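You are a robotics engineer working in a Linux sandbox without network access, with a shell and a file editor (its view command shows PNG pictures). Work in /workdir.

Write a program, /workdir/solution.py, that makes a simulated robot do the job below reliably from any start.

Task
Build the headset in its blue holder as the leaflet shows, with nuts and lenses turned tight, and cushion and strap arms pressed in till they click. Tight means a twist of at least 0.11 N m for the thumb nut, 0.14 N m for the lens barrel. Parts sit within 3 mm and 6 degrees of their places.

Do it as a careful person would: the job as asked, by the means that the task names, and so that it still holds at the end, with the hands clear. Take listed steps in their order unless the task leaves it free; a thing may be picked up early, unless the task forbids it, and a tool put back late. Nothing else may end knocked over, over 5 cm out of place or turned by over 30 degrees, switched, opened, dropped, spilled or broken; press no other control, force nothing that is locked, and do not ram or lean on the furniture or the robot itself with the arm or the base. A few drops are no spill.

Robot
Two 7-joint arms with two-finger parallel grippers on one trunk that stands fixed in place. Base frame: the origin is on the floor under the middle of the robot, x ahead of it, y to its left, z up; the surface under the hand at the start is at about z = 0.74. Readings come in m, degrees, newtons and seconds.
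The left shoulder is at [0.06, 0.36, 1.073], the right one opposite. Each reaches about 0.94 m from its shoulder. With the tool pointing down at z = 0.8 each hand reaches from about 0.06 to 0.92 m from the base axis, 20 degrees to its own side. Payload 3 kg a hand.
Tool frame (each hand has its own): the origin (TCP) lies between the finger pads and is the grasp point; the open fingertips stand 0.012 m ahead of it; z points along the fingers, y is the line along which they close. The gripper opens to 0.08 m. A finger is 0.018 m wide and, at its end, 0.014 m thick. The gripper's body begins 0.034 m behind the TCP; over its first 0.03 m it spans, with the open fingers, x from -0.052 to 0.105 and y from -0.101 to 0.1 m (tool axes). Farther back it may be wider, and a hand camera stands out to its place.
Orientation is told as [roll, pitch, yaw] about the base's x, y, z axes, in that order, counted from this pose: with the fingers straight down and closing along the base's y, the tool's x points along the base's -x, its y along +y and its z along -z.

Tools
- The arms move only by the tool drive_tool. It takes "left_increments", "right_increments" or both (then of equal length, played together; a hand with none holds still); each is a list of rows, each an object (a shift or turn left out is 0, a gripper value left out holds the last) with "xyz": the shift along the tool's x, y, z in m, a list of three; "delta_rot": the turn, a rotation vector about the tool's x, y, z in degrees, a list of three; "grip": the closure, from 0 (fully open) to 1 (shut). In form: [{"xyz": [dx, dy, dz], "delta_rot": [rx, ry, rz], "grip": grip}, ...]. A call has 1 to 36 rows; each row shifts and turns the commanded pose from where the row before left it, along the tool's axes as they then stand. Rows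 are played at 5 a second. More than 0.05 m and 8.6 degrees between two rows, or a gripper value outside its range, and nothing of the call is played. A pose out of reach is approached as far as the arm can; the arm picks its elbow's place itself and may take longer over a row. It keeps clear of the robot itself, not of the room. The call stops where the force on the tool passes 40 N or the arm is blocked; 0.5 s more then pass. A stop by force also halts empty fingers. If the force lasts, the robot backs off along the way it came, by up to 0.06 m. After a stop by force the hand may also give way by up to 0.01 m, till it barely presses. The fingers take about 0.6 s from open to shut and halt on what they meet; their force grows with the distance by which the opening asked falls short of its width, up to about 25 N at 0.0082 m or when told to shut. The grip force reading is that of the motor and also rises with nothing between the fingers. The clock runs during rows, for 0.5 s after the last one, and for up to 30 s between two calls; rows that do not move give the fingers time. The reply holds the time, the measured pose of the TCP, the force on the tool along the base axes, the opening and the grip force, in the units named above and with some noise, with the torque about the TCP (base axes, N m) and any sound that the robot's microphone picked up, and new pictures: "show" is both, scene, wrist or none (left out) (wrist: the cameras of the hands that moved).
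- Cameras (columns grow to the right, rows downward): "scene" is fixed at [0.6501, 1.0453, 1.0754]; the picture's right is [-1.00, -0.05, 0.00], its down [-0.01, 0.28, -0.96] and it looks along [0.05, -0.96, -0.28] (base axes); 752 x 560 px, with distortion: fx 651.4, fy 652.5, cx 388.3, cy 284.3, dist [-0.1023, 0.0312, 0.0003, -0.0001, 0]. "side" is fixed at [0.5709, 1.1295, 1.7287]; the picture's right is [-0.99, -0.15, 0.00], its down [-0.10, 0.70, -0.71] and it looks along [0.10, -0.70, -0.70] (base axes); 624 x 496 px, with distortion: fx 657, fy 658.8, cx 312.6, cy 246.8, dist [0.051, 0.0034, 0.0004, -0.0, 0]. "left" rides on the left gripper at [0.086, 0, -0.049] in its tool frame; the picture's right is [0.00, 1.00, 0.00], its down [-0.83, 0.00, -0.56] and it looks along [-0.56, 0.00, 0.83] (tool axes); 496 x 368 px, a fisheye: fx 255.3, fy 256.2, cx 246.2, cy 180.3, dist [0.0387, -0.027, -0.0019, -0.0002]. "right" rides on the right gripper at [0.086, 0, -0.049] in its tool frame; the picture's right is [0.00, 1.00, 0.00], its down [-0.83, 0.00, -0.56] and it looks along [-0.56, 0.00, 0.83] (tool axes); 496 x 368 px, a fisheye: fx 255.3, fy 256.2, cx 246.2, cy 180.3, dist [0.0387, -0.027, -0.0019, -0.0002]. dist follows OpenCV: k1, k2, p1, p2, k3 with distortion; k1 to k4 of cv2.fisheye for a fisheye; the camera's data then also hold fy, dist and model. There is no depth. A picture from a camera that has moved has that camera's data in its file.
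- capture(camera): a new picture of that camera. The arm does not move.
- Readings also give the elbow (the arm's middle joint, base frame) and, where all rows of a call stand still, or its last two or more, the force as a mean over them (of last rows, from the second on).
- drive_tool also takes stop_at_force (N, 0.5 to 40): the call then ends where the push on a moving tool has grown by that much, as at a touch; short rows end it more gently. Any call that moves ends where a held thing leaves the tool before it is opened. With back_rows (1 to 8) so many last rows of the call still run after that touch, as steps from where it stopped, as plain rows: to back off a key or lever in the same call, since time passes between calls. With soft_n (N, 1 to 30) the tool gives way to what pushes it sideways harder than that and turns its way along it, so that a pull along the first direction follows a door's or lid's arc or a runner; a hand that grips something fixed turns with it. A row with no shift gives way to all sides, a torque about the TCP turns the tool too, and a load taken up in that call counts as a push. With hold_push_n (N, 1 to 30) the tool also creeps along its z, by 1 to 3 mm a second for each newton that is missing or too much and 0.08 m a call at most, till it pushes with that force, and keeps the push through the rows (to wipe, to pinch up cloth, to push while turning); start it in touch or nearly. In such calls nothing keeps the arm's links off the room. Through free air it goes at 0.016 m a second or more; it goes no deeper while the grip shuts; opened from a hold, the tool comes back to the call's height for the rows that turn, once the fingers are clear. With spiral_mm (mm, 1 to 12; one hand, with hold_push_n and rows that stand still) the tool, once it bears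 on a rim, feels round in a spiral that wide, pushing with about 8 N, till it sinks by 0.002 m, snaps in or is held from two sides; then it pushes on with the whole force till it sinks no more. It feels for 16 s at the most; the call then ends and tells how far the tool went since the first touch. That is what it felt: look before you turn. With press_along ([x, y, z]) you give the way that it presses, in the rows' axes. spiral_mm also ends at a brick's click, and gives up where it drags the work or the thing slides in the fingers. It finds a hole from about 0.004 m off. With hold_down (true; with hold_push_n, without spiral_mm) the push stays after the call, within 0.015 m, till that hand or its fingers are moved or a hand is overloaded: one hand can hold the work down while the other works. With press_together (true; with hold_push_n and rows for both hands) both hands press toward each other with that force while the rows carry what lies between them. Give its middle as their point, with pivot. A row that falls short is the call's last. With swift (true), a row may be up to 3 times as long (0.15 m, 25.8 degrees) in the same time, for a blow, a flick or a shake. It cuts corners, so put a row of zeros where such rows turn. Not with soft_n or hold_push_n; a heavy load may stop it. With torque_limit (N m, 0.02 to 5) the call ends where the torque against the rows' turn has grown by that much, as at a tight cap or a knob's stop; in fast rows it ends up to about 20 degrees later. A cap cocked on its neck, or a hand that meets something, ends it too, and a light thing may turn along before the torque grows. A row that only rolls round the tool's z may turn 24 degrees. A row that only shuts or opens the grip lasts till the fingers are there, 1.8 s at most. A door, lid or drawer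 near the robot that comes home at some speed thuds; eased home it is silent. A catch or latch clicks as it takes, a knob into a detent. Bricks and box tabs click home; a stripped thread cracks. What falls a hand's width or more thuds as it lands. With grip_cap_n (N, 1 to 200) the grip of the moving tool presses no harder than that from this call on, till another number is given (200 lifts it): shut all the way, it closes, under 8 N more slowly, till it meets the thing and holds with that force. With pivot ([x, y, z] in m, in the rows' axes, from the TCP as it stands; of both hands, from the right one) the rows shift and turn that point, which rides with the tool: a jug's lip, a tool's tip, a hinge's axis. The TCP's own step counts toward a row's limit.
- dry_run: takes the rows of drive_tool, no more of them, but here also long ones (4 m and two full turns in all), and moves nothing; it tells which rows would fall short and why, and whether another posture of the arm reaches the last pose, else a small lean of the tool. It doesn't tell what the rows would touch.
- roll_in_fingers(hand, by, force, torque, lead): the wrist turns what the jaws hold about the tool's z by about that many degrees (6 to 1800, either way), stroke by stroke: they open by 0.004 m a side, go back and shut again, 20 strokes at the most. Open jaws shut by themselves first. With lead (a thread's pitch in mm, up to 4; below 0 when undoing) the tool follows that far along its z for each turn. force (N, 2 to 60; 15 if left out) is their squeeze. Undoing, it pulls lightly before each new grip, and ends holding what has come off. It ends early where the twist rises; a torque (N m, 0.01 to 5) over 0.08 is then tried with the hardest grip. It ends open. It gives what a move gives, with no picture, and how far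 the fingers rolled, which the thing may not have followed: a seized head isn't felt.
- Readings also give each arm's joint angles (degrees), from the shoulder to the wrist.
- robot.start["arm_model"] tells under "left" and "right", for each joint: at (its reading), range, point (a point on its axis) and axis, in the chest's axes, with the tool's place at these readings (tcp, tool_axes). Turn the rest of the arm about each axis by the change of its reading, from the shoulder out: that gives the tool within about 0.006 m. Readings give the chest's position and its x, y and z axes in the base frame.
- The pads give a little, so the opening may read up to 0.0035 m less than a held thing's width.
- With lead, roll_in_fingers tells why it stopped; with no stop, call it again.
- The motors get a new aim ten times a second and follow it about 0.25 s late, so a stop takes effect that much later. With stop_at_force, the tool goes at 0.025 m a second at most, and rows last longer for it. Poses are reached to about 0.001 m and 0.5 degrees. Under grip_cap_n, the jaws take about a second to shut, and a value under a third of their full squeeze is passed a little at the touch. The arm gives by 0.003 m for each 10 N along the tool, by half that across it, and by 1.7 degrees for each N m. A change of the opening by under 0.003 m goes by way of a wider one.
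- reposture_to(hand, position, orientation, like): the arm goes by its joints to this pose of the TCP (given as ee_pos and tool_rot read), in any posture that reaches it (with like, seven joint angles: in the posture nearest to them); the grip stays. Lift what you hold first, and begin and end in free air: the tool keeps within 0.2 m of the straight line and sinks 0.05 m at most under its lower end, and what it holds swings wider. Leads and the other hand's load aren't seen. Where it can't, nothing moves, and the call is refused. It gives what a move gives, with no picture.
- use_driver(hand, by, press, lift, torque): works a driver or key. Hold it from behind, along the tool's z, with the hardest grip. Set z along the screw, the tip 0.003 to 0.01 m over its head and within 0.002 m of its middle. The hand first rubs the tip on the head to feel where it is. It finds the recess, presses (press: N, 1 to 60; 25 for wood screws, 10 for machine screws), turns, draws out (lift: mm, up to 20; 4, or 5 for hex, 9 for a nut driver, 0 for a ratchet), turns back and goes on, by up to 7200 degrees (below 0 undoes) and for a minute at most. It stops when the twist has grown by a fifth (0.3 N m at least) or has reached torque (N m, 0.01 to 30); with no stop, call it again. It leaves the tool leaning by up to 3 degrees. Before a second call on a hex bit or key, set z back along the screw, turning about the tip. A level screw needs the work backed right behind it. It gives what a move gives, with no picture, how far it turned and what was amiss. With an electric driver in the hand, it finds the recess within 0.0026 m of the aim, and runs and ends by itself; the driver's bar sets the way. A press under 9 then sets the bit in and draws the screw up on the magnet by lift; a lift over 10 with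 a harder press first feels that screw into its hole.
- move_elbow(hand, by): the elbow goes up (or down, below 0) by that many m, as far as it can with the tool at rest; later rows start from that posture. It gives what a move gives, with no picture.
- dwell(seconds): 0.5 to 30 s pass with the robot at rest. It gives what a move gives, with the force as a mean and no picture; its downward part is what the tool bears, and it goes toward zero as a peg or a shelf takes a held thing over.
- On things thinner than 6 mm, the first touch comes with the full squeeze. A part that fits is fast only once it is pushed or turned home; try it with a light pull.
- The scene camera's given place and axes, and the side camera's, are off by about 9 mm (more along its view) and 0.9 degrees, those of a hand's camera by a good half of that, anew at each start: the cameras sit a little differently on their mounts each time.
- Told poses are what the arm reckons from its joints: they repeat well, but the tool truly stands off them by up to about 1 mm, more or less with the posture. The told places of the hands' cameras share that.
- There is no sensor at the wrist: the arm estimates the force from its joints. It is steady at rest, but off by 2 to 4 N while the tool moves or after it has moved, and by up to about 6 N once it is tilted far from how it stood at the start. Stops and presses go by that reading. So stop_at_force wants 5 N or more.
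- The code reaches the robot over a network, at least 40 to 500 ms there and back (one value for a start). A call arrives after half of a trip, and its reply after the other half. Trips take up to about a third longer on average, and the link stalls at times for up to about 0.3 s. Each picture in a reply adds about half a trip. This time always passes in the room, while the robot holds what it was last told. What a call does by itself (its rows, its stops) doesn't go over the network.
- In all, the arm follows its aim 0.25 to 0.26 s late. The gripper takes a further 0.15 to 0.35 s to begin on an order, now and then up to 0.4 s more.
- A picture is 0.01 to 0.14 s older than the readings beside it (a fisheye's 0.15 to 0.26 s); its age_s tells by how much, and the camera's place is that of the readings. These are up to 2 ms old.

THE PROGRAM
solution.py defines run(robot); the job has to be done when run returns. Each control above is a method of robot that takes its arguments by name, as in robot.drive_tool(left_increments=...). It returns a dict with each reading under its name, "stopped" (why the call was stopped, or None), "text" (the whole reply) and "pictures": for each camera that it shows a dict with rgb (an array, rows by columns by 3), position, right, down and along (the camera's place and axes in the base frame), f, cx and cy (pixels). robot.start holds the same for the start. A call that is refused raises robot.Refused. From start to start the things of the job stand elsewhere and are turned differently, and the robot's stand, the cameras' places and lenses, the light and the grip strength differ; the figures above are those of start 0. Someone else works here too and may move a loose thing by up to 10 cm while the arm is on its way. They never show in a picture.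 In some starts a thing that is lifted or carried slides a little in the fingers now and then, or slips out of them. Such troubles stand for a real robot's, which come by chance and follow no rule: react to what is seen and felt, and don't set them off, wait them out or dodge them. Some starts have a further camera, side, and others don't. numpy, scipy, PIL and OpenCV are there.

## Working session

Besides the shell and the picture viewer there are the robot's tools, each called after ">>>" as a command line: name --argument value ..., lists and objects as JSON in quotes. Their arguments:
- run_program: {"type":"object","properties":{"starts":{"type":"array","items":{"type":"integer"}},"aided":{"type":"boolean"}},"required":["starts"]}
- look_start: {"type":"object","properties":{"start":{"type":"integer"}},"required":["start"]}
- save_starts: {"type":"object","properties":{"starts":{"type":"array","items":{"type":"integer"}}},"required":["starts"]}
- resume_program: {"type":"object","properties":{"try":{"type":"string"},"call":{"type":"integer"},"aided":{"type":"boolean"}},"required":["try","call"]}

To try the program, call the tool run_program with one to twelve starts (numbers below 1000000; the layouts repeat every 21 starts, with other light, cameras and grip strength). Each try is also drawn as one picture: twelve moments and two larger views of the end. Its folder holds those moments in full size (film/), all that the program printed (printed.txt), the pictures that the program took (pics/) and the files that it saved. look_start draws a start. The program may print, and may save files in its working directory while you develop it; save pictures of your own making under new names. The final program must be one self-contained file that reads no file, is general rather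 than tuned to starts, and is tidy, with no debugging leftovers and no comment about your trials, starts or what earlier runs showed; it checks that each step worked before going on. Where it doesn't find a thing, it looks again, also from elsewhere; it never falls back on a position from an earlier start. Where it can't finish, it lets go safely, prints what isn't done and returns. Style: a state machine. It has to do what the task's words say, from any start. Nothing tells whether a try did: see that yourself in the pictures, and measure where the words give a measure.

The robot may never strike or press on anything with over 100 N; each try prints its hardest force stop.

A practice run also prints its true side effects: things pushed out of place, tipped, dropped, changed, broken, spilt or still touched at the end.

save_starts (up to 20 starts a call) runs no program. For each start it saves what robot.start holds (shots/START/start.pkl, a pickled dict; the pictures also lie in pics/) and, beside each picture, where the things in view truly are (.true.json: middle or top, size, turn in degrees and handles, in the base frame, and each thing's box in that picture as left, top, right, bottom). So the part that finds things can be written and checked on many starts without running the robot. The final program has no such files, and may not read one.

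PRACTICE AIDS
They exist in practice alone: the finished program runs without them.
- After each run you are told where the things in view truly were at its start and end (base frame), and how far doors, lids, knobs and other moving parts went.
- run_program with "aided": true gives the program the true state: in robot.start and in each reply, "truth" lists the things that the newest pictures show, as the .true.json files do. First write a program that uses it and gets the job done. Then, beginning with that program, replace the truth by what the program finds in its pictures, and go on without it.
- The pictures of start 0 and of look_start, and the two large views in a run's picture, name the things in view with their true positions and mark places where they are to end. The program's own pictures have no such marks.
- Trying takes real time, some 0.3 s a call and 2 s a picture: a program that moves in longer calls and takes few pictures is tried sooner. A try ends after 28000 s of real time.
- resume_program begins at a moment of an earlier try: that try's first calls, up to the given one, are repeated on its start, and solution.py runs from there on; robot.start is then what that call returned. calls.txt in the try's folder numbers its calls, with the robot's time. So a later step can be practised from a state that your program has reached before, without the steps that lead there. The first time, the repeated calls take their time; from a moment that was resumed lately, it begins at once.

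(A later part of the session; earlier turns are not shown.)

```bash
cd /workdir; cat src/70_job.py
```

```text
# ---------------------------------------------------------------- the job

FOUND, LIKELY = 0.3, 0.17
MOVED = 130.0
TOUCH = 8.0
STAYED, SLID, SWUNG = (0.3, 0.3, 0.3, 0.3, 0.4, 0.3), (0.7, 0.3, 3.5, 0.5, 2.5, 0.5), (1.5, 0.3, 3.5, 0.5, 11, 0.5)
NUDGES = 1.3 * np.array([(0, 0, 0), (1, 0, 0), (-1, 0, 0), (0, -1, 0), (0, 1, 0),
                         (1, -1, 0), (-1, -1, 0), (1, 1, 0), (-1, 1, 0)])
SEATED, ASKEW = (0.7, 0.7, 0.5, 0.3, 0.3, 0.7), (1.5, 1.5, 2.5, 2.0, 2.0, 2.0)
FACING_ROBOT = (-120, -60)
OUTLOOKS = (630, 420), (845, 350), (600, 140)


class Stuck(Exception):
    """The job can't go on."""


class Job:
    """The state machine: each state is a method that returns the next state."""

    def __init__(self, robot):
        readings = dict(robot.start)
        self.arms = [Arm(robot, hand, readings) for hand in ('left', 'right')]
        self.places = leaflet_places()
        self.loose = [Part(place.kind) for place in self.places]
        self.holder_shape, self.cover_shape = holder_shape(), cover_shape()
        self.leaflet_shape, self.stand_shape, self.brink_shape = leaflet_shape(), stand_shape(), brink_shape()
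        self.holder = self.stand = None
        self.views = [arm.view(readings['pictures'][arm.hand]) for arm in self.arms if arm.hand in readings['pictures']]
        self.place = self.part = self.plan = self.held = None
        self.tries = collections.Counter()

    def step(self, state):
        """Runs a state and gives the next one."""
        try:
            return state()
        except Dropped:
            return self.recover
        except Blocked:
            return self.back_off if self.plan else self.give_up
        except Stuck as why:
            print(f'Giving up: {why}.')
            return self.give_up

    def count(self, what, most):
        """Counts a try at the present place, and gives up after too many."""
        self.tries[what] += 1
        if self.tries[what] > most:
            raise Stuck(f'too many tries to {what} the {self.place.name}')
        return self.tries[what]

    # What is where.

    def assembly(self, upto=None):
        """The holder with the parts fitted so far, or with those that come before a place."""
        places = self.places[:self.places.index(upto)] if upto else [p for p in self.places if p.filled]
        return [(self.holder_shape, self.holder)] + [(p.kind.shape, self.holder @ p.seat) for p in places]

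    def things(self, without=None, upto=None):
        things = [(part.kind.shape, part.pose) for part in self.loose if part is not without and part.pose is not None]
        if self.stand is not None:
            things.append((self.stand_shape, self.stand))
        return things + ([(self.brink_shape, self.holder)] + self.assembly(upto) if self.holder is not None else [])

    def note_parts(self, views, kinds, low=BENCH_LOW, high=BENCH_HIGH, least=FOUND):
        """Takes the best sightings between two corners of the bench as the places of loose parts."""
        seen = []
        for kind in kinds:
            wanted, sure = sum(part.kind is kind for part in self.loose), []
            for view in views:
                for merit, pose in sightings(view, kind.shape, BENCH_Z, low, high, wanted + 2) if len(sure) < wanted else ():
                    seen.append((merit, kind, levelled(pose, BENCH_Z)))
                    if merit > 0.5 and all(distance(pose, other) > 14 for other in sure):
                        sure.append(pose)
        unmatched = list(self.loose)
        for merit, kind, pose in sorted(seen, key=lambda sight: -sight[0]):
            gaps = {part: 15 if part.pose is None else distance(part.pose, pose) for part in unmatched if part.kind is kind}
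            part = min(gaps, key=gaps.get, default=None)
            if part and gaps[part] < MOVED and merit > (least if gaps[part] <= 15 else 0.45):
                if room(apply(pose, [(0, 0, 1)]), self.things(part)) > 3:
                    part.pose = pose
                    unmatched.remove(part)

    def sight_assembly(self, view, others):
        """Corrects the headset's pose, which has some play in the holder, by its outermost parts."""
        housing = next(index for index, place in enumerate(self.places) if place.name == 'visor housing')
        things = [(self.cover_shape, self.holder)] + self.assembly()[1:]
        fit = align(view, things[housing + 1:] or things, self.holder, (1.2, 1.2, 0.5, 0.08, 0.08, 0.5), others)
        holder = levelled(fit.change @ self.holder, BENCH_Z)
        if fit.count > 180 and fit.support > (0.3 if distance(holder, self.holder) < 1.5 else 0.42):
            self.plan = self.plan._replace(goal=holder @ inverse(self.holder) @ self.plan.goal)
            self.holder = holder

    def sight_load(self, view):
        """Corrects how the part sits in the fingers, where it may have slid."""
        shape, pose = self.part.kind.shape, view.tool @ self.held
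        across = unit(np.cross(view.tool[:3, 1], UP))
        about = frame(np.stack([across, view.tool[:3, 1], np.cross(across, view.tool[:3, 1])], 1), view.tool[:3, 3])
        stayed, slid, swung = (align(view, [(shape, pose)], about, sigma, self.assembly()) for sigma in (STAYED, SLID, SWUNG))
        fit = slid if slid.support > stayed.support + (0.06 if self.short_of_seat() > 1.3 else 0.12) else stayed
        fit = swung if swung.support > fit.support + 0.1 else fit
        self.held = inverse(view.tool) @ fit.change @ pose

    def sight_both(self):
        view = self.plan.arm.look()
        self.sight_load(view)
        self.sight_assembly(view, [(self.part.kind.shape, view.tool @ self.held)])

    # Getting about.

    def clear_way(self, arm, goal, opening):
        """The poses that lead over all things toward a goal. A load is kept low, so that it can't fall far."""
        start, loaded = arm.pose, self.held is not None
        things = self.things(self.part if loaded else None)
        points, radii = gripper_balls(round(opening))
        if loaded:
            load = apply(self.held, solid_points(self.part.kind.shape))
            points, radii = np.r_[points, load], np.r_[radii, np.zeros(len(load))]
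        floor = BENCH_Z + (14 if distance(start, goal) < 60 else 26 if loaded else 65)

        def lowest(pose):
            there = apply(pose, points)
            least = floor - there[:, 2].min()
            for lift in (least if loaded else max(least, 0)) + np.arange(0, 260, 6):
                if room(there + [0, 0, lift], things, radii, 10) > 9:
                    break
            return pose[2, 3] + lift

        way = arm.arc(start, goal, 3)
        heights = np.array([lowest(pose) for pose in way])
        heights[[0, -1]] = np.maximum(heights[[0, -1]], [start[2, 3], goal[2, 3]])
        heights = np.minimum(np.maximum.accumulate(heights), np.maximum.accumulate(heights[::-1])[::-1])
        return [raised(pose, z - pose[2, 3]) for pose, z in zip(way[::3], ndimage.maximum_filter1d(heights, 7)[::3])]

    def travel(self, arm, goal, opening=None, afresh=False):
        """Goes up, across and down to a pose."""
        start, way = arm.pose, self.clear_way(arm, goal, max(arm.width, opening or 0))
        rise = straight(start, way[0], 18) + way[:1] if distance(start, way[0]) > 1 else []
        across = [pose for a, b in itertools.pairwise(way) for pose in straight(a, b, 45 if self.held is None else 25, 8.2)]
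        sink = way[-1:] + straight(way[-1], goal, 18) if distance(way[-1], goal) > 0.1 else []
        grips = {len(rise): opening} if opening is not None and abs(opening - arm.width) > 3 else None
        stopped = arm.follow(rise + across + (sink + [goal] if self.held is None else []), grips)
        if arm.tangled and not afresh:
            arm.untangle()
            return self.travel(arm, goal, opening, True)
        arm.settle()
        if sink and self.held is not None and not stopped:
            stopped = arm.move(goal, 5, stop_at_force=1.5 * TOUCH)
        if stopped and distance(arm.pose, goal) > 8:
            raise Blocked()

    def make_way(self, arm):
        """Sends the other arm to rest."""
        for other in self.arms:
            if other is not arm and distance(other.pose, other.rest) > 20:
                self.travel(other, other.rest)

    def look_at(self, arm, target, yaw, gap, tilts=(15, 0, -15, 30, -30)):
        """A view of a point from a side and a distance that the arm can manage, or None."""
        for farther, tilt in itertools.product((0, 60, 120), tilts):
            pose = arm.viewpoint(np.array(target, float), yaw, tilt, gap + farther)
            if strain(arm, pose, 0) < 1 and gripper_room(pose, WIDEST, self.things(), 21) > 20:
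                with contextlib.suppress(Blocked):
                    self.make_way(arm)
                    self.travel(arm, pose, WIDEST)
                    return arm.look()
                arm.rise(30)
        return None

    def outlooks(self, arm):
        """Spots from over which an arm's half of the bench can be seen."""
        middle = 0 if self.holder is None else self.holder[1, 3]
        return [np.array([x, middle + arm.side * y, BENCH_Z]) for x, y in OUTLOOKS]

    def overlook(self, arm, yaw):
        return list(filter(None, (self.look_at(arm, spot, yaw, 300) for spot in self.outlooks(arm))))

    def sight_tumbled(self, spot, reach):
        """How the part lies within a reach of a spot, and the views from all round that show it."""
        kind = self.part.kind
        arm = min(self.arms, key=lambda arm: math.dist(arm.shoulder, spot))
        gap, tilts = (240, (15, 0, 30)) if reach >= MOVED else (110 + kind.shape.radius, (-10, 5, 20))
        views = (self.look_at(arm, spot, yaw - arm.side * 45, gap, tilts) for yaw in (0, 100, -100, 50, -50, 140, -140))
        views = Views(itertools.islice(filter(None, views), 3)) or Views([arm.look()])
        return tumbled_sighting(views, kind.shape, kind.spins, spot, reach, self.things(self.part)), views

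    # The states that find things.

    def find_holder(self):
        views = self.views
        for arm in self.arms + [None]:
            seen = [sight for view in views for sight in
                    sightings(view, self.holder_shape, BENCH_Z, count=1, sigma=(4, 4, 4, 0.5, 0.5, 3))]
            merit, pose = max(seen, key=lambda sight: sight.merit, default=(0, None))
            if merit > FOUND:
                self.holder = levelled(pose, BENCH_Z)
                for each in self.arms:
                    each.covers = self.assembly()
                return self.survey
            views = self.overlook(arm, 0) if arm else []
        raise Stuck('the holder was not found')

    def survey(self):
        """Learns how each camera sits from views of the holder, and finds the parts."""
        wide, close = [], []
        for arm in self.arms[::-1]:
            outlooks, views = self.overlook(arm, 0), []
            for gaps in (220, 160), (160, 220):
                views += filter(None, (self.look_at(arm, self.holder[:3, 3], arm.side * yaw, gap)
                                       for yaw, gap in zip((0, 50, -20, -65, -185, -130), itertools.cycle(gaps))))
                if (holder := calibrate(arm, views, self.holder_shape, self.holder)) is not None:
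                    break
            else:
                raise Stuck(f'the {arm.hand} camera does not show the holder well enough')
            self.holder = holder
            for view in outlooks:
                view.remount(arm.mount)
            wide, close = wide + outlooks, close + views
        self.views = []
        self.note_parts(wide + close, dict.fromkeys(part.kind for part in self.loose))
        return self.find_leaflet

    def find_leaflet(self):
        """Finds the leaflet, which the hands have to keep clear of."""
        behind = self.holder @ placed(0, 190)
        low, high = behind[:2, 3] - [100, 250], behind[:2, 3] + [120, 250]
        for arm, yaw in itertools.product(self.arms, (0, 180)):
            view = self.look_at(arm, behind[:3, 3] + [0, 0, 50], yaw, 380, (-10, -25) if yaw == 0 else (50, 40))
            seen = sightings(view, self.leaflet_shape, BENCH_Z, low, high, 2, yaws=FACING_ROBOT) if view else []
            if seen and seen[0].merit > FOUND:
                self.stand = seen[0].pose @ LEAN
                return self.choose
        self.stand = behind @ LEAN
        return self.choose

    def search(self):
        """Looks over the whole bench for a part that the next place needs, upright and by turns in any way."""
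        self.part = part = next(part for part in self.loose if part.kind is self.place.kind)
        tries = self.count('find', 5)
        if tries % 2 == 0:
            spots = [spot for arm in self.arms for spot in self.outlooks(arm)] + [self.holder[:3, 3]]
            part.pose = max((self.sight_tumbled(spot, 1.3 * MOVED)[0] for spot in spots), key=lambda seen: seen.merit).pose
            return self.examine
        for yaw, arm in itertools.product((0, 180), self.arms):
            self.note_parts(self.overlook(arm, yaw), [part.kind], least=FOUND if tries == 1 else LIKELY)
            if part.pose is not None:
                return self.examine
        return self.choose

    def relocate(self):
        """Looks from farther off whether the part lies upright near where it was last seen."""
        arm, part, was = self.plan.arm, self.part, self.part.pose
        spot, part.pose = was[:2, 3], None
        view = self.look_at(arm, (*spot, BENCH_Z), arm.twist(arm.pose)[0], 240) or arm.look()
        self.note_parts([view], dict.fromkeys(other.kind for other in self.loose), spot - MOVED, spot + MOVED)
        if part.pose is not None and on_bench(was) and self.count('relocate', 20) % 2:
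            return self.choose
        part.pose = was if part.pose is None else part.pose
        return self.locate

    def locate(self):
        """Looks from all round where the part has come to lie."""
        self.part.pose = self.sight_tumbled(self.part.middle, MOVED)[0].pose
        return self.examine

    def examine(self):
        """Looks closely how the part lies. The longer it has been sought, the less sure the sight has to be."""
        part, kind = self.part, self.part.kind
        (merit, part.pose), views = self.sight_tumbled(part.middle, 15 + 0.6 * kind.shape.radius)
        if merit < 0.25 - 0.02 * self.tries['find']:
            part.pose = None
        elif kind.badge and not part.tipped:
            part.face_down = align(views, [(kind.badge, part.pose)], part.pose, SEATED, self.things(part)).support < FOUND
        return self.choose

    # The states that move a part.

    def choose(self):
        """Settles which part moves next, and how."""
        place = next((place for place in self.places if not place.filled), None)
        if place is None:
            return self.finish
        if place is not self.place:
            self.place, self.tries = place, collections.Counter()
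        self.count('fetch', 24)
< truncated lines 286-293 >
...[(plan, part) for plan, part in plans if plan]
        if plans:
            self.plan, self.part = min(plans, key=lambda option: option[0].cost + 2 * (not option[0].final))
            return self.approach
        raise Stuck(f'no hand can take the {place.kind.name}')

    def plan_ahead(self, part):
        """Plans to move a part away now if the growing headset would keep the hands from it."""
        if part.pose is None or part.kind is self.place.kind or distance(part.pose, self.holder) > 230:
            return False
        place = [place for place in self.places if place.kind is part.kind][-1]
        if within_grasp(self.arms, part, self.assembly(place)):
            return False
        things = self.things(part)
        holds = pick_holds(self.arms, part, things)
        plan = staged_plan(self.arms, holds, part, self.holder @ part.seat(place), things, self.things(part, place))
        if plan:
            self.plan, self.part = plan, part
        return plan is not None

    def approach(self):
        """Brings the open hand over the part and looks whether it still lies there."""
        arm, part = self.plan.arm, self.part
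        self.make_way(arm)
        self.travel(arm, drawn_back(part.pose @ self.plan.grasp.pose, LOOK_HEIGHT), self.plan.opening)
        view, shape, was, others = arm.look(), part.kind.shape, part.pose, self.things(part)
        near, far = (align(view, [(shape, was)], was, lying(shape, was, doubt), others) for doubt in (1.5, 6.0))
        fit = far if near.support < 0.6 and far.support > near.support + 0.08 else near
        pose = fit.change @ was
        if fit.support < 0.55 and fit.support * view.colour_match(shape, pose, others, not on_bench(was)) < LIKELY:
            part.distrust(self.plan.grasp)
            return self.relocate
        part.pose = levelled(pose, BENCH_Z) if on_bench(was) else pose
        return self.pick if distance(was, pose) < 4 else self.choose

    def pick(self):
        """Takes the part and measures how it sits in the fingers."""
        arm, part, grasp = self.plan.arm, self.part, self.plan.grasp
        tool = part.pose @ grasp.pose
        arm.move(drawn_back(tool, 22))
        arm.move(tool, 4, stop_at_force=TOUCH)
        if arm.pose[2, 3] < tool[2, 3] + 2:
            arm.set_opening(0)
            if -(4 if grasp.firm else 20) < arm.width - grasp.width < 2 and arm.width > 1:
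                doubt = (0.8, 0.8, 0.15, 0.1, 0.1, 2) if grasp.firm else (8, 8, 0.15, 0.1, 0.1, 15)
                doubt = doubt if on_bench(part.pose) else TUMBLED
                merit, pose = sighting(arm.look(), part.kind.shape, part.pose, doubt, self.things(part))
                self.held, arm.load_width = inverse(arm.pose) @ (pose if merit > 0.12 else part.pose), arm.width
                return self.carry if self.plan.final else self.set_down
            arm.set_opening(self.plan.opening)
        part.distrust(grasp)
        arm.rise(LOOK_HEIGHT)
        return self.relocate

    def let_go(self):
        """Stops pushing, so that the fingers won't sink beside the part, and opens them."""
        arm = self.plan.arm
        arm.move(raised(arm.pose, 0.2))
        self.part.pose, self.held = arm.pose @ self.held, None
        opening = max(arm.width, self.plan.grasp.width) + RELEASE_GAP
        roomy = gripper_room(raised(arm.pose, 1), opening + RELEASE_GAP, self.things(self.part)) > 1
        arm.set_opening(opening + RELEASE_GAP * roomy)

    def set_down(self):
        """Lays the part on the free spot."""
        arm, tumbled = self.plan.arm, not on_bench(self.part.pose)
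        tool = self.plan.goal @ inverse(self.held)
        self.travel(arm, raised(tool, 18))
        arm.move(raised(tool, -1), 3, stop_at_force=TOUCH)
        self.let_go()
        arm.rise(LOOK_HEIGHT)
        if tumbled:
            return self.examine
        self.part.pose = levelled(self.part.pose, BENCH_Z)
        self.part.moves += 1
        return self.choose

    def put_back(self):
        """Takes the part in the fingers to a free spot, without trying to turn it over."""
        arm, part, grasp = self.plan.arm, self.part, self.plan.grasp
        if grasp.landing is not None:
            grasp = grasp._replace(landing=resting(part.kind.shape, turn_of(part.pose)))
        hold = Hold(0.0, arm, grasp, self.plan.opening)
        plan = plan_to_spot([hold], part.kind, arm.pose[:2, 3] - [150, 0], self.things(part))
        if plan is None:
            raise Stuck(f'there is no room to lay the {part.kind.name} down')
        self.plan = plan
        return self.set_down

    def carry(self):
        """Brings the part over its seat. A big one would hide the headset, so it halts beside it for a look."""
        arm, kind = self.plan.arm, self.part.kind
        if kind.shape.radius > 50:
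            self.travel(arm, shifted(self.over_seat(kind.hover + 30), -90 * self.holder[:3, 1]))
            self.sight_both()
            if self.ill_held():
                return self.put_back
        self.travel(arm, self.over_seat(kind.hover + 8))
        return self.insert

    # The states that fit a part.

    def over_seat(self, height):
        """The tool's pose that holds the part at a height over its seat."""
        return raised(self.plan.goal @ inverse(self.held), height)

    def short_of_seat(self):
        """How far the part in the fingers stands over where it should bear."""
        return (self.plan.arm.pose @ self.held)[2, 3] - self.plan.goal[2, 3] - self.part.kind.proud

    def ill_held(self):
        """Whether the part has turned or slid in the fingers too far to be fitted."""
        arm, kind = self.plan.arm, self.part.kind
        return (tilt_of(self.held @ self.plan.grasp.pose) > (4.5 if kind.thread else 8)
                or gripper_room(self.over_seat(kind.proud), arm.width, self.assembly()) < -1.5)

    def lower(self, tool):
        """Lowers the part until it bears; where it catches, eases it in with small circles."""
        arm, proud, before = self.plan.arm, self.part.kind.proud, math.inf
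        arm.move(raised(tool, -2), 2, stop_at_force=TOUCH)
        while 1.3 < (short := self.short_of_seat()) < before - 1:
            pressed, before = raised(tool, proud + short - 2), short
            ring = [shifted(pressed, [radius * math.cos(angle), radius * math.sin(angle), 0])
                    for radius, angle in zip(np.linspace(0.6, 2.0, 15), np.arange(15) * np.pi / 3)]
            arm.follow(ring + [pressed], stop_at_force=2.5 * TOUCH)
            tool = shifted(tool, (arm.pose - tool)[:3, 3] * [1, 1, 0])
            arm.move(raised(tool, proud + self.short_of_seat() + 0.5))
            arm.move(raised(tool, -2), 2, stop_at_force=TOUCH)

    def takes_both_studs(self, tool):
        """Lowers a part that rocks in the fingers just past the studs' tips, and looks if it stays level."""
        arm = self.plan.arm
        arm.move(raised(tool, self.part.kind.hover - 7), 1.5, stop_at_force=TOUCH)
        self.sight_load(arm.look())
        return tilt_of(arm.pose @ self.held) < 1.5 and self.short_of_seat() < self.part.kind.hover - 5

    def insert(self):
        """Lines the part up with its seat by sight and lowers it in; each new try aims a little aside."""
        arm, kind = self.plan.arm, self.part.kind
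        tries = self.count('insert', 3 * len(NUDGES)) % len(NUDGES)
        arm.settle()
        self.sight_both()
        if self.ill_held():
            return self.put_back
        tool = shifted(self.over_seat(0), NUDGES[tries - 1] @ self.holder[:3, :3].T)
        arm.move(raised(tool, kind.hover))
        arm.clicked = False
        if not kind.rocks or self.takes_both_studs(tool):
            self.lower(tool)
            self.sight_both()
            if 1.3 < self.short_of_seat() < 6:
                self.lower(self.over_seat(0))
        if self.short_of_seat() > 1.8:
            arm.move(raised(arm.pose, tool[2, 3] + kind.hover + 8 - arm.pose[2, 3]), 4)
            if tries:
                return self.insert if tries % 5 else self.carry
            self.part.distrust(self.plan.grasp)
            return self.put_back
        if kind.proud:
            return self.screw if kind.thread else self.click
        self.let_go()
        return self.inspect

    def height_on_thread(self, expected):
        """How far the part is seen to stand over its seat."""
        goal = self.plan.goal
        fit = align(self.plan.arm.look(), [(self.part.kind.shape, raised(goal, expected))], goal,
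                    (0.5, 0.5, 1.5, 0.05, 0.05, 0.01), self.assembly())
        return expected + apply(fit.change, goal[:3, 3])[2] - goal[2, 3]

    def stroke_range(self):
        """The pose where a stroke begins on the seated part, and the stroke's angle."""
        tool = raised(self.plan.goal @ self.plan.grasp.pose, 1.0)
        back, forth = free_roll(self.plan.arm, tool, self.plan.grasp.width, self.assembly())
        return tool @ placed(yaw=back), forth - back

    def screw(self):
        """Starts the part on its thread."""
        arm, thread = self.plan.arm, self.part.kind.thread
        start, angle = self.stroke_range()
        ahead = angle - arm.twist(start)[0] + arm.twist(arm.pose)[0]
        arm.move(raised(arm.pose, -0.5))
        self.part.pose, self.held, arm.load_width = self.plan.goal, None, None
        arm.drive(rolls(min(ahead, 0.7 * thread.angle)))
        return self.run_down if thread.angle > 2 * angle else self.tighten

    def run_down(self):
        """Runs the part down a long thread with light strokes of the wrist, and ends with a firm one."""
        arm, kind = self.plan.arm, self.part.kind
        loose, light = self.plan.grasp.width + RELEASE_GAP, self.plan.grasp.width - 2
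        start, angle = self.stroke_range()
        advance, height = kind.proud * angle / kind.thread.angle, kind.proud
        for _ in range(4):
            count, was = max(2, round(height / advance)), height
            for _ in range(count):
                height = max(0, height - advance)
                arm.stroke(raised(start, max(0, height - 1)), loose, angle, light)
            height = self.height_on_thread(height)
            if height < 0.4 or height > was - count * advance / 3:
                break
        arm.stroke(start, loose, angle, 0)
        return self.tighten

    def tighten(self):
        """Turns the part on until the wrist feels the twist that it needs."""
        arm, thread, loose = self.plan.arm, self.part.kind.thread, self.plan.grasp.width + RELEASE_GAP
        start, angle = self.stroke_range()
        if self.count('tighten', 16) % 4 == 0 and thread.angle > 2 * angle:
            arm.stroke(start, loose, angle, 0)
        arm.stroke(start @ placed(yaw=max(0, angle - 75) / 2), loose)
        reply = arm.call('roll_in_fingers', hand=arm.hand, by=55, force=25, torque=thread.torque)
        return self.inspect if 'rose to the torque' in reply['text'] else self.tighten

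    def click(self):
        """Presses the part in with the grip until it clicks."""
        arm = self.plan.arm
        if not arm.clicked:
            resting = arm.aim
            arm.move(raised(resting, -8), 2)
            arm.move(resting, 4)
        self.let_go()
        return self.inspect if arm.clicked else self.press

    def press(self):
        """Presses on the part from above with the fingertips."""
        tries = self.count('press in', 3)
        self.plan.arm.rise(40)
        self.part.pose = self.plan.goal
        ways = [(strain(arm, self.holder @ way.pose, 25) + way.cost + (arm is not self.plan.arm), arm, way)
                for arm in self.arms for way in self.place.presses]
        _, arm, way = min(ways, key=lambda option: option[0])
        tool = self.holder @ way.pose
        self.plan = self.plan._replace(arm=arm)
        self.make_way(arm)
        self.travel(arm, raised(tool, 20), way.width)
        arm.set_opening(way.width)
        arm.clicked = False
        arm.move(raised(tool, -14), 2, stop_at_force=15 + 6 * tries)
        return self.inspect if arm.clicked else self.press

    def inspect(self):
        """Looks whether the part sits in its place, if need be from more sides; else it is loose again."""
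        arm, part, shape = self.plan.arm, self.part, self.part.kind.shape
        arm.rise(40)
        yaw = arm.twist(arm.pose)[0]
        for turned in 0, 50, -50:
            view = turned and self.look_at(arm, self.plan.goal[:3, 3], yaw + turned, 140) or arm.look()
            self.sight_assembly(view, [(shape, self.plan.goal)])
            goal, others = self.plan.goal, self.assembly()
            seated, askew = (align(view, [(shape, goal)], goal, sigma, others) for sigma in (SEATED, ASKEW))
            points = apply(goal, solid_points(shape))
            off = (apply(askew.change, points) - points)[:, 2].max()
            if not part.kind.proud and off > 2.5 and askew.support > max(0.5, seated.support + 0.12):
                self.count('seat', 4)
                part.pose = askew.change @ goal
                return self.choose
            colours = 1 if part.kind.proud else view.colour_match(shape, goal, others, fitted=True)
            if seated.support > 0.65 or seated.support * colours > LIKELY:
                self.place.filled = True
                self.loose.remove(part)
                return self.choose
        return self.locate

    # The states after a mishap, and the last ones.

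    def recover(self):
        """Goes on after the part has slipped out of the fingers."""
        arm = self.plan.arm
        self.part.pose, self.held = arm.pose @ self.held, None
        self.part.pose = raised(self.part.pose, BENCH_Z + 15 - self.part.middle[2])
        arm.rise(30)
        return self.locate

    def back_off(self):
        """Goes on after an arm was stopped on its way."""
        self.count('reach', 6)
        for arm in self.arms:
            if distance(arm.pose, arm.rest) > 20:
                arm.rise(40)
        if self.part in self.loose:
            self.part.distrust(self.plan.grasp)
        return self.choose if self.held is None else self.put_back

    def give_up(self):
        """Lays down what a hand holds, and opens the fingers."""
        with contextlib.suppress(Blocked, Dropped, Stuck):
            if self.held is not None:
                self.put_back()
                self.set_down()
            elif self.plan:
                self.plan.arm.set_opening(self.plan.opening)
        return self.finish

    def finish(self):
        """Takes the hands clear and tells what isn't done."""
        for arm in self.arms:
            with contextlib.suppress(Blocked, Dropped):
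                self.travel(arm, arm.rest)
        missing = [place.name for place in self.places if not place.filled]
        print('Not fitted: ' + ', '.join(missing) + '.' if missing else 'The headset is built.')


def run(robot):
    job = Job(robot)
    state = job.find_holder
    while state:
        state = job.step(state)
```

```bash
cd /workdir; sed -n 280,298p src/70_job.py; cat src/60_planning.py
```

```text
        place = next((place for place in self.places if not place.filled), None)
        if place is None:
            return self.finish
        if place is not self.place:
            self.place, self.tries = place, collections.Counter()
        self.count('fetch', 24)
        if any(self.plan_ahead(part) for part in self.loose):
            return self.approach
        parts = [part for part in self.loose if part.kind is place.kind and part.pose is not None]
        if not parts:
            return self.search
        parts = [part for part in parts if not on_bench(part.pose)] or parts
        plans = [(plan_move(self.arms, part, self.holder @ part.seat(place), self.things(part)), part) for part in parts]
        plans = [(plan, part) for plan, part in plans if plan]
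        if plans:
            self.plan, self.part = min(plans, key=lambda option: option[0].cost + 2 * (not option[0].final))
            return self.approach
        raise Stuck(f'no hand can take the {place.kind.name}')

# ---------------------------------------------------------------- planning

BACK_OF_BENCH = 1050.0
LOOK_HEIGHT = 45.0
RELEASE_GAP = 5.0

# An arm with a grasp, how wide its fingers come, and what speaks against it.
Hold = collections.namedtuple('Hold', 'cost arm grasp opening')
# A hold that takes a part to a goal, which is its seat or a free spot on the way there.
Plan = collections.namedtuple('Plan', 'cost arm grasp opening goal final')


def box_points(low, high, spacing):
    """Points on the surface of a box."""
    axes = [np.linspace(a, b, max(2, math.ceil((b - a) / spacing) + 1)) for a, b in zip(low, high)]
    points = np.stack(np.meshgrid(*axes), -1).reshape(-1, 3)
    return points[np.any((points == low) | (points == high), 1)]


@functools.cache
def gripper_balls(opening):
    """The gripper and wrist as small balls in the tool's frame: their middles and radii."""
    boxes = gripper_boxes(opening)
    fingers = np.concatenate([box_points(low, high, 4.6) for low, high in boxes[:8]])
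    body = np.concatenate([box_points(low, high, 12) for low, high in boxes[8:]])
    wrist = box_points(np.array([-45, -45, -200]), np.array([45, 45, -110]), 30)
    radii = np.repeat([0.0, 5.0, 15.0], [len(fingers), len(body), len(wrist)])
    return np.concatenate([fingers, body, wrist]), radii


def gripper_room(tool, opening, things, enough=4.0):
    """The least distance from the gripper to the things, the bench and what stands at its back."""
    points, radii = gripper_balls(round(opening))
    points = apply(tool, points)
    free = np.minimum(points[:, 2] - BENCH_Z + 0.5, BACK_OF_BENCH - points[:, 0]) - radii
    return room(points, things, radii, min(enough, float(free.min())))


def drawn_back(tool, by):
    """A tool's pose on its way to a grasp: as far upward as is square to the line along which it closes."""
    return shifted(tool, by * unit(np.cross(tool[:3, 1], np.cross(UP, tool[:3, 1]))))


def strain(arm, tool, rise):
    """What it costs an arm to work between a pose and some way over it; infinite if it can't."""
    reach = min(arm.spare_reach(tool), arm.spare_reach(raised(tool, rise)))
    if reach < 2 or tool[2, 2] > -0.45 or (twist := arm.spare_twist(tool)) < 10 or (bend := arm.spare_bend(tool)) < 5:
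        return math.inf
    return max(0, 35 - reach) ** 2 / 300 + max(0, 30 - twist) / 10 + max(0, 20 - bend) / 5


def pick_hold(arm, shape, grasp, pose, things):
    """How an arm would take a loose part with a grasp, or None."""
    tool, holds = pose @ grasp.pose, []
    cost = strain(arm, tool, LOOK_HEIGHT + 25)
    for gap, extra in ((14, 0.0), (9, 0.5), (5, 1.5)) if cost < math.inf else ():
        opening = min(WIDEST, grasp.width + gap)
        free = gripper_room(tool, opening, things)
        if free >= 0.7 and gripper_room(tool, opening, [(shape, pose)]) >= 0.5:
            holds.append(Hold(cost + extra + 0.4 * (4 - free) + 1.5 * max(0, 1.8 - free), arm, grasp, opening))
            if free > 3:
                break
    return min(holds, key=lambda hold: hold.cost, default=None)


def pick_holds(arms, part, things):
    """All ways to take a part, the best first."""
    holds = (pick_hold(arm, part.kind.shape, grasp, part.pose, things) for arm in arms for grasp in part.fit_grasps())
    return sorted(filter(None, holds), key=lambda hold: hold.cost + hold.grasp.cost)


def drop_cost(arm, kind, grasp, goal, things, final, limit=math.inf):
    """What it costs an arm to bring a part to a goal with a grasp and let go; infinite from a limit on."""
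    if final and not grasp.firm:
        return math.inf
    tool, screwing = goal @ grasp.pose, final and kind.thread
    cost = strain(arm, tool, kind.hover + 25)
    if screwing and cost < limit:
        cost = 2 * cost + max(0, 80 - arm.spare_twist(tool)) / 10
    if cost >= limit or screwing and any(
            gripper_room(tool @ placed(yaw=yaw), 1.55 * grasp.width, things) <= 1 for yaw in (0, 25, 50)):
        return math.inf
    free = min(gripper_room(tool, grasp.width + gap, things) for gap in (0, RELEASE_GAP))
    cost += max(0, 3 - free) * 0.6
    return cost if cost < limit and free >= 0.7 else math.inf


def free_roll(arm, tool, width, things):
    """The angles between which an upright tool can roll about a round part and open from it."""
    limits = []
    for way in -5, 5:
        angle = 0
        while abs(angle) < 280:
            pose = tool @ placed(yaw=angle + way)
            if arm.spare_twist(pose) < 28 or min(gripper_room(pose, width * k, things) for k in (1.0, 1.55)) < 1.0:
                break
            angle += way
        limits.append(angle)
    return limits


def equivalents(shape, pose, step=15):
    """The poses in which a part looks the same."""
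    return [pose @ placed(yaw=yaw) for yaw in range(0, 360, shape.period or step)]


def direct_plan(holds, kind, seat, things):
    """The best way straight to the seat, or None."""
    best, limit, hopeless = None, math.inf, set()
    for hold in holds:
        cost = hold.cost + hold.grasp.cost
        if cost < limit and hold.grasp.firm and hold.arm not in hopeless:
            for goal in equivalents(kind.shape, seat):
                total = cost + drop_cost(hold.arm, kind, hold.grasp, goal, things, True, limit - cost)
                if total < limit:
                    best, limit = Plan(total, hold.arm, hold.grasp, hold.opening, goal, True), total
            if not kind.shape.period:
                hopeless.add(hold.arm)
    return best


def free_spots(shape, near, things):
    """Poses on the bench where a part could lie, the nearest to a point first, with how cramped they are."""
    spots = plane_points(BENCH_LOW + 60, BENCH_HIGH - [200, 60], 20, BENCH_Z).reshape(-1, 3)
    for spot in spots[np.argsort(np.linalg.norm(spots[:, :2] - near, axis=1))]:
        if room(spot[None] + [0, 0, 2], things) >= 32:
            for yaw in range(0, 360, 30) if shape.period else (0,):
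                pose = placed(*spot, yaw)
                if (free := room(apply(pose, solid_points(shape)), things)) >= 22:
                    yield pose, (Shape.BORDER - free) / 15


def plan_to_spot(holds, kind, near, things, onward=lambda spot, limit: 0.0):
    """The best way to a free spot, counting what the way onward from there costs; or None."""
    best, limit, workable = None, math.inf, 0
    for spot, cramped in itertools.islice(free_spots(kind.shape, near, things), 500 if holds else 0):
        later = cramped + onward(spot, limit - cramped - holds[0].cost)
        for hold, goal in itertools.product(holds[:12], equivalents(kind.shape, spot, 60)):
            cost = later + hold.cost + hold.grasp.cost / 2
            goal = goal if hold.grasp.landing is None else goal @ hold.grasp.landing
            if cost < limit:
                cost += drop_cost(hold.arm, kind, hold.grasp, goal, things, False, limit - cost)
                if cost < limit:
                    best, limit = Plan(cost, hold.arm, hold.grasp, hold.opening, goal, False), cost
        workable += best is not None
        if workable >= 60:
            break
    return best


def staged_plan(arms, holds, part, seat, things, later):
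    """The best first leg of a way to the seat over a free spot of the bench, or None.

    later are the things as they will be when the part's turn comes.
    """
    kind, endings = part.kind, []
    for arm, grasp in itertools.product(arms, part.grasps if holds else ()):
        goals = equivalents(kind.shape, seat, 360)
        cost = grasp.cost + min(drop_cost(arm, kind, grasp, goal, later, True) for goal in goals)
        if cost < math.inf:
            endings.append((cost, arm, grasp))
    endings = sorted(endings, key=lambda ending: ending[0])[:10]

    def onward(spot, limit):
        least = math.inf
        for cost, arm, grasp in endings:
            if cost < min(least, limit) and (hold := pick_hold(arm, kind.shape, grasp, spot, later)):
                least = min(least, cost + hold.cost)
        return least

    near = (part.pose[:2, 3] + seat[:2, 3]) / 2 - [80, 0]
    return plan_to_spot(holds, kind, near, things, onward) if endings else None


def plan_move(arms, part, seat, things):
    """How to move a loose part toward its seat, or None if no hand can. One that has tumbled is laid down first."""
    holds = pick_holds(arms, part, things)
    if part.tipped:
        return plan_to_spot(holds, part.kind, part.pose[:2, 3] - [100, 0], things)
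    direct = direct_plan(holds, part.kind, seat, things)
    cost = direct.cost if direct and on_bench(part.pose) else math.inf
    if cost < 3.5 + 4 * part.moves:
        return direct
    staged = staged_plan(arms, holds, part, seat, things, things)
    return staged if staged and staged.cost + 2 < cost else direct


def within_grasp(arms, part, things):
    """Whether some hand can take a part without strain."""
    holds = (pick_hold(arm, part.kind.shape, grasp, part.pose, things) for grasp in part.fit_grasps() for arm in arms)
    return any(hold and hold.cost < 3 for hold in holds)
```

```bash
cd /workdir; cat src/35_parts.py; cat dev/p9.py dev/p8.py; cat dev/drops.json
```

```text
# ---------------------------------------------------------------- the parts and their places

DOWN = np.diag([-1.0, 1.0, -1.0])
FINGER_TIP, FINGER_HALF = 12.0, 9.0
TILTS = (-20, -10, 0, 10, 20, 30, 40, 50)
MIDDLE, LENGTHWISE, CROSSWISE, ALL_ROUND = [(0, 0)], (90, 270), (0, 180), range(0, 360, 15)
SQUARE = LENGTHWISE + CROSSWISE
ON_FOOT, ON_END, ON_EDGE, ON_BACK = (0, 0, 0), (0, 90, 0), (90, 0, 0), (0, 180, 0)
ANY_WAY = ON_FOOT, ON_END, ON_BACK
OTHER_FACE = frame(turn([180, 0, 0]), [0, 0, 11.2])

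# The tool's pose in a part's frame, the width between the pads, what speaks against the grasp, and
# whether it is firm enough to fit the part with or only serves to move it. One for a part that has
# tipped over has a landing: the pose on the bench in which to let go, so that the part falls back.
Grasp = collections.namedtuple('Grasp', 'pose width cost firm landing', defaults=[None])
# How many degrees a thread takes to come home, and the twist in N m that proves it tight.
Thread = collections.namedtuple('Thread', 'angle torque')


def pinches(spots, yaws, width, floors, tilts=TILTS, best_tilt=15, cost=0.0, firm=True):
    """Grasps across a part at each spot, closing direction, fingertip height and lean of the tool."""
    grasps = []
    for (u, v), yaw, floor, tilt in itertools.product(spots, yaws, floors, tilts):
        c, s = math.cos(math.radians(tilt)), math.sin(math.radians(tilt))
        tool = frame(turn([0, tilt, 0]) @ DOWN, [3 * s, 0, floor + FINGER_TIP * c + FINGER_HALF * abs(s)])
        extra = abs(tilt - best_tilt) / 30 + 0.15 * (floor - floors[0])
        grasps.append(Grasp(placed(u, v, 0, yaw) @ tool, width, cost + extra, firm))
    return grasps


def skewed(yaws, width, floor, spots=MIDDLE, skews=(15, 30)):
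    """Grasps across a flat part that close at a slant to its sides, for when nothing else has room."""
    grasps = []
    for skew in skews:
        c, s = math.cos(math.radians(skew)), math.sin(math.radians(skew))
        grasps += pinches(spots, [yaw + way * skew for yaw in yaws for way in (-1, 1)], (width + 2 * FINGER_HALF * s) / c,
                          (floor,), (0, 20, 40, 50), cost=4 + skew / 5, firm=False)
    return grasps


def turning(shape, width, yaws, spin, landing, out, floor, tilts=(45, -25)):
    """Grasps, some way out from a part's middle, that turn it about the line along which they close.

    It lies turned by one angle about that line, and is let go at another. Where the two are the
    same, the part is only brought to where it can be turned.
    """
    grasps, cost = [], landing / 20 + 14 * (landing == spin)
    for yaw, tilt in itertools.product(yaws, tilts):
        lies, lands = (resting(shape, [0, angle, 0], yaw) for angle in (spin, landing))
        for grasp in pinches([(out, 0)], CROSSWISE if landing == spin else (180 * (tilt < 0),), width,
                             (floor, floor + 3), (tilt,), tilt):
            grasps.append(Grasp(inverse(lies) @ grasp.pose, width, 2 * grasp.cost + cost, False, lands))
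    return grasps


def righting(shape, width, yaws, floor=1.5, out=0.0):
    """Grasps that tip a part from its side onto its foot, and from its back onto its side.

    A flat one is taken some way out, since it has to be turned farther to stay on its side.
    """
    return (turning(shape, width, yaws, 90, 20, 2.5, floor) + turning(shape, width, yaws, 90, 90, 0, floor, (0, 30))
            + (turning(shape, width, yaws, 180, 96, out, 1.5, (50, -25)) if out else turning(shape, width, yaws, 180, 110, 2.5, 1.5))
            + turning(shape, width, yaws, 180, 180, 0, 1.5, (0, 30)))


def overturning(shape, floor):
    """Grasps that stand a long plate up from its back, so far that it falls onto its foot."""
    return (turning(shape, 56, CROSSWISE, 180, 68, 68, floor, (50,))
            + [grasp for out in (0, 55) for grasp in turning(shape, 56, CROSSWISE, 180, 180, out, floor, (0, 30))])


def toppling(shape):
    """Grasps that lay a long part over when it stands on its edge."""
    return [Grasp(inverse(resting(shape, ON_EDGE)) @ grasp.pose, grasp.width, grasp.cost, False, resting(shape, [61, 0, 0]))
            for grasp in pinches(grid(10, 0, 60, 0, 3, 1), (0, 180), shape.height, (16,), (0,))]


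def round_grasps(width, floor):
    """Grasps of a round part from every side. Only an upright tool can screw it in."""
    return (pinches(MIDDLE, ALL_ROUND, width, (floor,), (0,), 0)
            + pinches(MIDDLE, ALL_ROUND, width, (floor,), (20, 30, 40, 50), 0, firm=False))


class Kind:
    """What parts of one sort share.

    hover is how far over its seat such a part is lined up, and proud how far over its seat it comes
    to bear before it is screwed or clicked home. One that rocks tips in the fingers at a light touch.
    spins are the ways it can lie after a fall. If it is alike on both faces, a badge tells the right one.
    """

    def __init__(self, name, shape, grasps, hover, proud=0.0, thread=None, rocks=False, spins=ANY_WAY, badge=None):
        self.name, self.shape, self.grasps = name, shape, grasps
        self.hover, self.proud, self.thread, self.rocks = hover, proud, thread, rocks
        self.spins, self.badge = spins, badge


class Place:
    """A place in the headset: the kind of part it takes, and its seat in the headset's frame.

    presses are the ways to set the fingertips on a part that has to click home there.
    """

    def __init__(self, name, kind, seat, presses=()):
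        self.name, self.kind, self.seat, self.presses = name, kind, seat, presses
        self.filled = False


class Part:
    """A part that isn't fitted yet: where it was last seen, and the grasps that it may be taken with."""

    def __init__(self, kind):
        self.kind, self.pose, self.grasps = kind, None, kind.grasps
        self.moves, self.face_down = 0, False

    def seat(self, place):
        return place.seat @ OTHER_FACE if self.face_down else place.seat

    @property
    def middle(self):
        return apply(self.pose, self.kind.shape.middle)

    @property
    def tipped(self):
        return tilt_of(self.pose) > 60

    def fit_grasps(self):
        return self.grasps if self.tipped else [grasp for grasp in self.grasps if grasp.landing is None]

    def distrust(self, failed):
        """Counts a failure against a grasp and those that are much like it."""
        def alike(grasp):
            return distance(grasp.pose, failed.pose) < 8 and grasp.pose[:3, 1] @ failed.pose[:3, 1] > 0.95

        self.grasps = [grasp._replace(cost=grasp.cost + 2 * alike(grasp)) for grasp in self.grasps]


def camera_kind():
    shape = camera_shape()
    grasps = pinches(MIDDLE, SQUARE, 16, (6, 8, 11)) + skewed(SQUARE, 16, 6) + righting(shape, 16, SQUARE)
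    return Kind('camera module', shape, grasps, 14)


def board_kind():
    shape = board_shape()
    grasps = (pinches(MIDDLE, LENGTHWISE, 16, (4.5, 6)) + pinches(MIDDLE, CROSSWISE, 32, (6.5,), cost=2.0, firm=False)
              + overturning(shape, 2.5))
    return Kind('main board', shape, grasps, 49, spins=(ON_FOOT, ON_BACK))


def battery_kind():
    shape = battery_shape()
    grasps = (pinches([(-11, 0), (11, 0)], CROSSWISE, 36, (4.7,), cost=0.2) + pinches(MIDDLE, CROSSWISE, 36, (4.7,))
              + pinches(MIDDLE, LENGTHWISE, 48, (4.7,)) + skewed(CROSSWISE, 36, 2.5)
              + righting(shape, 36, CROSSWISE, 26, 15) + righting(shape, 48, LENGTHWISE, 18, 13))
    return Kind('battery', shape, grasps, 9, spins=(*ANY_WAY, ON_EDGE))


def fan_kind():
    shape = fan_shape()
    grasps = (pinches([(-11, 0), (11, 0)], CROSSWISE, 40, (4.7,), cost=0.3) + pinches(MIDDLE, SQUARE, 40, (4.7,))
              + pinches([(0, -11), (0, 11)], LENGTHWISE, 40, (4.7,), cost=0.3) + skewed(SQUARE, 40, 2.5)
              + righting(shape, 40, SQUARE, 20, 13))
    return Kind('fan', shape, grasps, 9)


def carrier_kind():
    shape = carrier_shape()
    grasps = (pinches(MIDDLE, CROSSWISE, 56, (6.5,))
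              + pinches([(-20, 0), (20, 0)], CROSSWISE, 56, (8,), cost=2.0, firm=False)
              + pinches([(-45, 0), (45, 0), (-70, 0), (70, 0)], CROSSWISE, 56, (7,), cost=4.0, firm=False)
              + pinches(MIDDLE, LENGTHWISE, 19, (14.8,), cost=5.0, firm=False)
              + overturning(shape, 1.0))
    return Kind('screen carrier', shape, grasps, 47, rocks=True, spins=(ON_FOOT, ON_BACK))


def screen_kind():
    shape = screen_shape()
    grasps = pinches(MIDDLE, SQUARE, 44, (4.5,)) + skewed(SQUARE, 44, 2.5) + righting(shape, 44, SQUARE, 24, 14)
    return Kind('eye screen', shape, grasps, 9)


def housing_kind():
    grasps = (pinches([(0, EYE[1])], LENGTHWISE, 25, (21.5,), best_tilt=0)
              + pinches([(0, 46.5), (-45, -46.5), (45, -46.5)], CROSSWISE, 3, (27.5,), best_tilt=0, cost=5.0, firm=False)
              + pinches([(-98, 0), (98, 0)], LENGTHWISE, 18, (27.5,), best_tilt=0, cost=6.0, firm=False))
    return Kind('visor housing', housing_shape(), grasps, 24, spins=(ON_FOOT,))


def nut_kind():
    shape = nut_shape()
    return Kind('thumb nut', shape, round_grasps(16, 9.4) + righting(shape, 16, ALL_ROUND), 17, 5.0, Thread(2250, 0.135))


def lens_kind():
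    shape = lens_shape()
    grasps = round_grasps(49, 11) + righting(shape, 49, ALL_ROUND, 16.5, 7)
    return Kind('lens barrel', shape, grasps, 14, 2.0, Thread(90, 0.25))


def cushion_kind():
    grasps = (pinches([(0, 41)], CROSSWISE, 13, (15, 20), best_tilt=0)
              + pinches([(-85, 0), (85, 0)], LENGTHWISE, 13, (35,), best_tilt=0, cost=2.0))
    return Kind('face cushion', cushion_shape(), grasps, 24, 1.2, spins=(ON_FOOT,))


def strap_kind():
    shape = strap_shape()
    grasps = (pinches([(20, 0), (30, 0), (40, 0)], (0,), 24.5, (2,), (40, 45, 50), best_tilt=45)
              + pinches([(5, 0), (-12, 0), (22, 0)], CROSSWISE, 24.5, (3, 7.2), (0, 20), 0, firm=False)
              + pinches([(-30, 0), (37, 0), (50, 0)], CROSSWISE, 24.5, (3, 7.2), (0, 20, 40), 0, 1.5, False)
              + pinches([(-50, 0)], CROSSWISE, 18, (3,), (0, 20, 40), 0, 3.0, False)
              + skewed(CROSSWISE, 24.5, 3, ((-10, 0), (30, 0)), (20, 40)) + toppling(shape))
    return Kind('strap arm', shape, grasps, 26, 1.5, spins=(ON_FOOT, ON_EDGE, (0, -90, 0)), badge=grille_shape())


def leaflet_places():
    """The places of the headset in the order of the leaflet."""
    camera, screen, nut, lens, strap = camera_kind(), screen_kind(), nut_kind(), lens_kind(), strap_kind()
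    sides = (('left', -1), ('right', 1))
    standing = frame(turn([0, -90, 0]), [-SOCKET + 5.6, 0, 91.5])
    return [
        *(Place(f'{name} camera module', camera, placed(side * POCKET[0], POCKET[1], 12)) for name, side in sides),
        Place('main board', board_kind(), placed(0, PLATE, 15.4)),
        Place('fan', fan_kind(), placed(BAY, PLATE, 17.9)),
        Place('battery', battery_kind(), placed(-BAY, PLATE, 17.6)),
        Place('screen carrier', carrier_kind(), placed(0, PLATE, 17.6)),
        *(Place(f'{name} eye screen', screen, placed(side * EYE[0], EYE[1], 32.3)) for name, side in sides),
        Place('visor housing', housing_kind(), placed(0, 0, 21.4)),
        *(Place(f'{name} thumb nut', nut, placed(side * STUD, 0, 47.5)) for name, side in sides),
        *(Place(f'{name} lens barrel', lens, placed(side * EYE[0], EYE[1], 45.9)) for name, side in sides),
        Place('face cushion', cushion_kind(), placed(0, 0, 50.7),
              pinches(MIDDLE, (38, 142, 218, 322), 80, (89,), (0, 10, 20), 0)),
        *(Place(f'{name} strap arm', strap, placed(yaw=90 + 90 * side) @ standing,
                pinches([(side * SOCKET, 0)], SQUARE, 0, (150,), (0, 10, 20), 0)) for name, side in sides)]
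"""practice only: turns parts onto their backs, drops loads, and skips a place where the job is stuck"""
from sol import *
import os,re,json,p8
FL={'main board':(56,CROSSWISE,68,2.5),'screen carrier':(56,CROSSWISE,68,4),'fan':(40,SQUARE,13,20),'battery':(36,CROSSWISE,15,26),'eye screen':(44,SQUARE,14,24),'lens barrel':(49,ALL_ROUND,7,16.5)}
def patch(job,log):
    s=re.search(r'start(\d+)',os.getcwd()+' start0').group(1); cfg=json.load(open('/workdir/dev/drops.json')); todo=list(cfg.get('flip'+s,[]))
    p8.patch(job,log); choose=job.choose; step=job.step
    def flip(part):
        k=part.kind; w,yaws,out,floor=FL[k.name]; log('FLIP',k.name)
        for spin,landing,out,floor,tilts in [(0,-112,out,floor,(50,))] if w==56 else [(0,-84,out,1.5 if w!=49 else 6,(50,-25)),(-90,-160,2.5,floor,(45,-25))]:
            th=job.things(part); g=turning(k.shape,w,yaws,spin,landing,out,floor,tilts)
            H=sorted(filter(None,(pick_hold(a,k.shape,x,part.pose,th) for a in job.arms for x in g)),key=lambda h:h.cost)
            plan=plan_to_spot(H,k,part.pose[:2,3]-[100,0],th)
            if plan is None: log('  no flip plan',spin); return
            job.plan=plan; job.approach()
            if job.pick()!=job.set_down: log('  flip pick failed'); return
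            job.set_down(); job.examine()
            if part.pose is None: return
        log('DROP',k.name,'flipped at []')
    def ch():
        r=choose()
        if r==job.approach and job.place.name in todo and job.part.kind is job.place.kind and job.plan.final:
            todo.remove(job.place.name); flip(job.part); return job.choose
        return r
    ch.__name__='choose'; job.choose=ch
    def st(state):
        r=step(state)
        if r==job.give_up and job.held is None:
            log('SKIP',job.place.name); job.place.filled=True
            P=[p for p in job.loose if p.kind is job.place.kind]; job.loose.remove(job.part if job.part in P else P[0]); return job.choose
        return r
    job.step=st
"""practice only: lets go of the load at a random moment of the carry"""
from sol import *
import os,re,traceback,json
def patch(job,log):
    s=int(re.search(r'start(\d+)',os.getcwd()+' start0').group(1)); cfg=json.load(open('/workdir/dev/drops.json')); log('cwd',os.getcwd())
    first,each,seed=cfg.get(str(s),cfg['*']); rng=np.random.default_rng(s*100+seed); drops=collections.Counter(); raw=Arm.follow
    def follow(arm,poses,grips=None,**o):
        st=[x.name for x in traceback.extract_stack()]
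        if job.held is not None and not o and 'carry' in st and st[-2]=='travel' and job.places.index(job.place)>=first and drops[job.place.name]<each:
            big=job.part.kind.shape.radius>50; second=big and len(poses)<12 and distance(arm.pose,job.over_seat(job.part.kind.hover+30))<100
            if not big or second or rng.random()<.7:
                drops[job.place.name]+=1; job.tries.clear(); i=int(rng.integers(max(1,int(cfg.get('from',0)*len(poses))),len(poses)))
                log('DROP',job.part.kind.name,'row',i,'of',len(poses),'at',(inverse(job.holder)@poses[i]@job.held)[:3,3].round())
                w=arm.load_width; raw(arm,poses[:i+4],{i:arm.width+7}); arm.load_width=w; arm.drive([{'grip':1.0},STILL]); return None
        return raw(arm,poses,grips,**o)
    Arm.follow=follow
{"*":[99,1,2],"from":0.1,"flip45":["main board","battery","left eye screen"],"flip52":["fan","screen carrier","left lens barrel"]}
```

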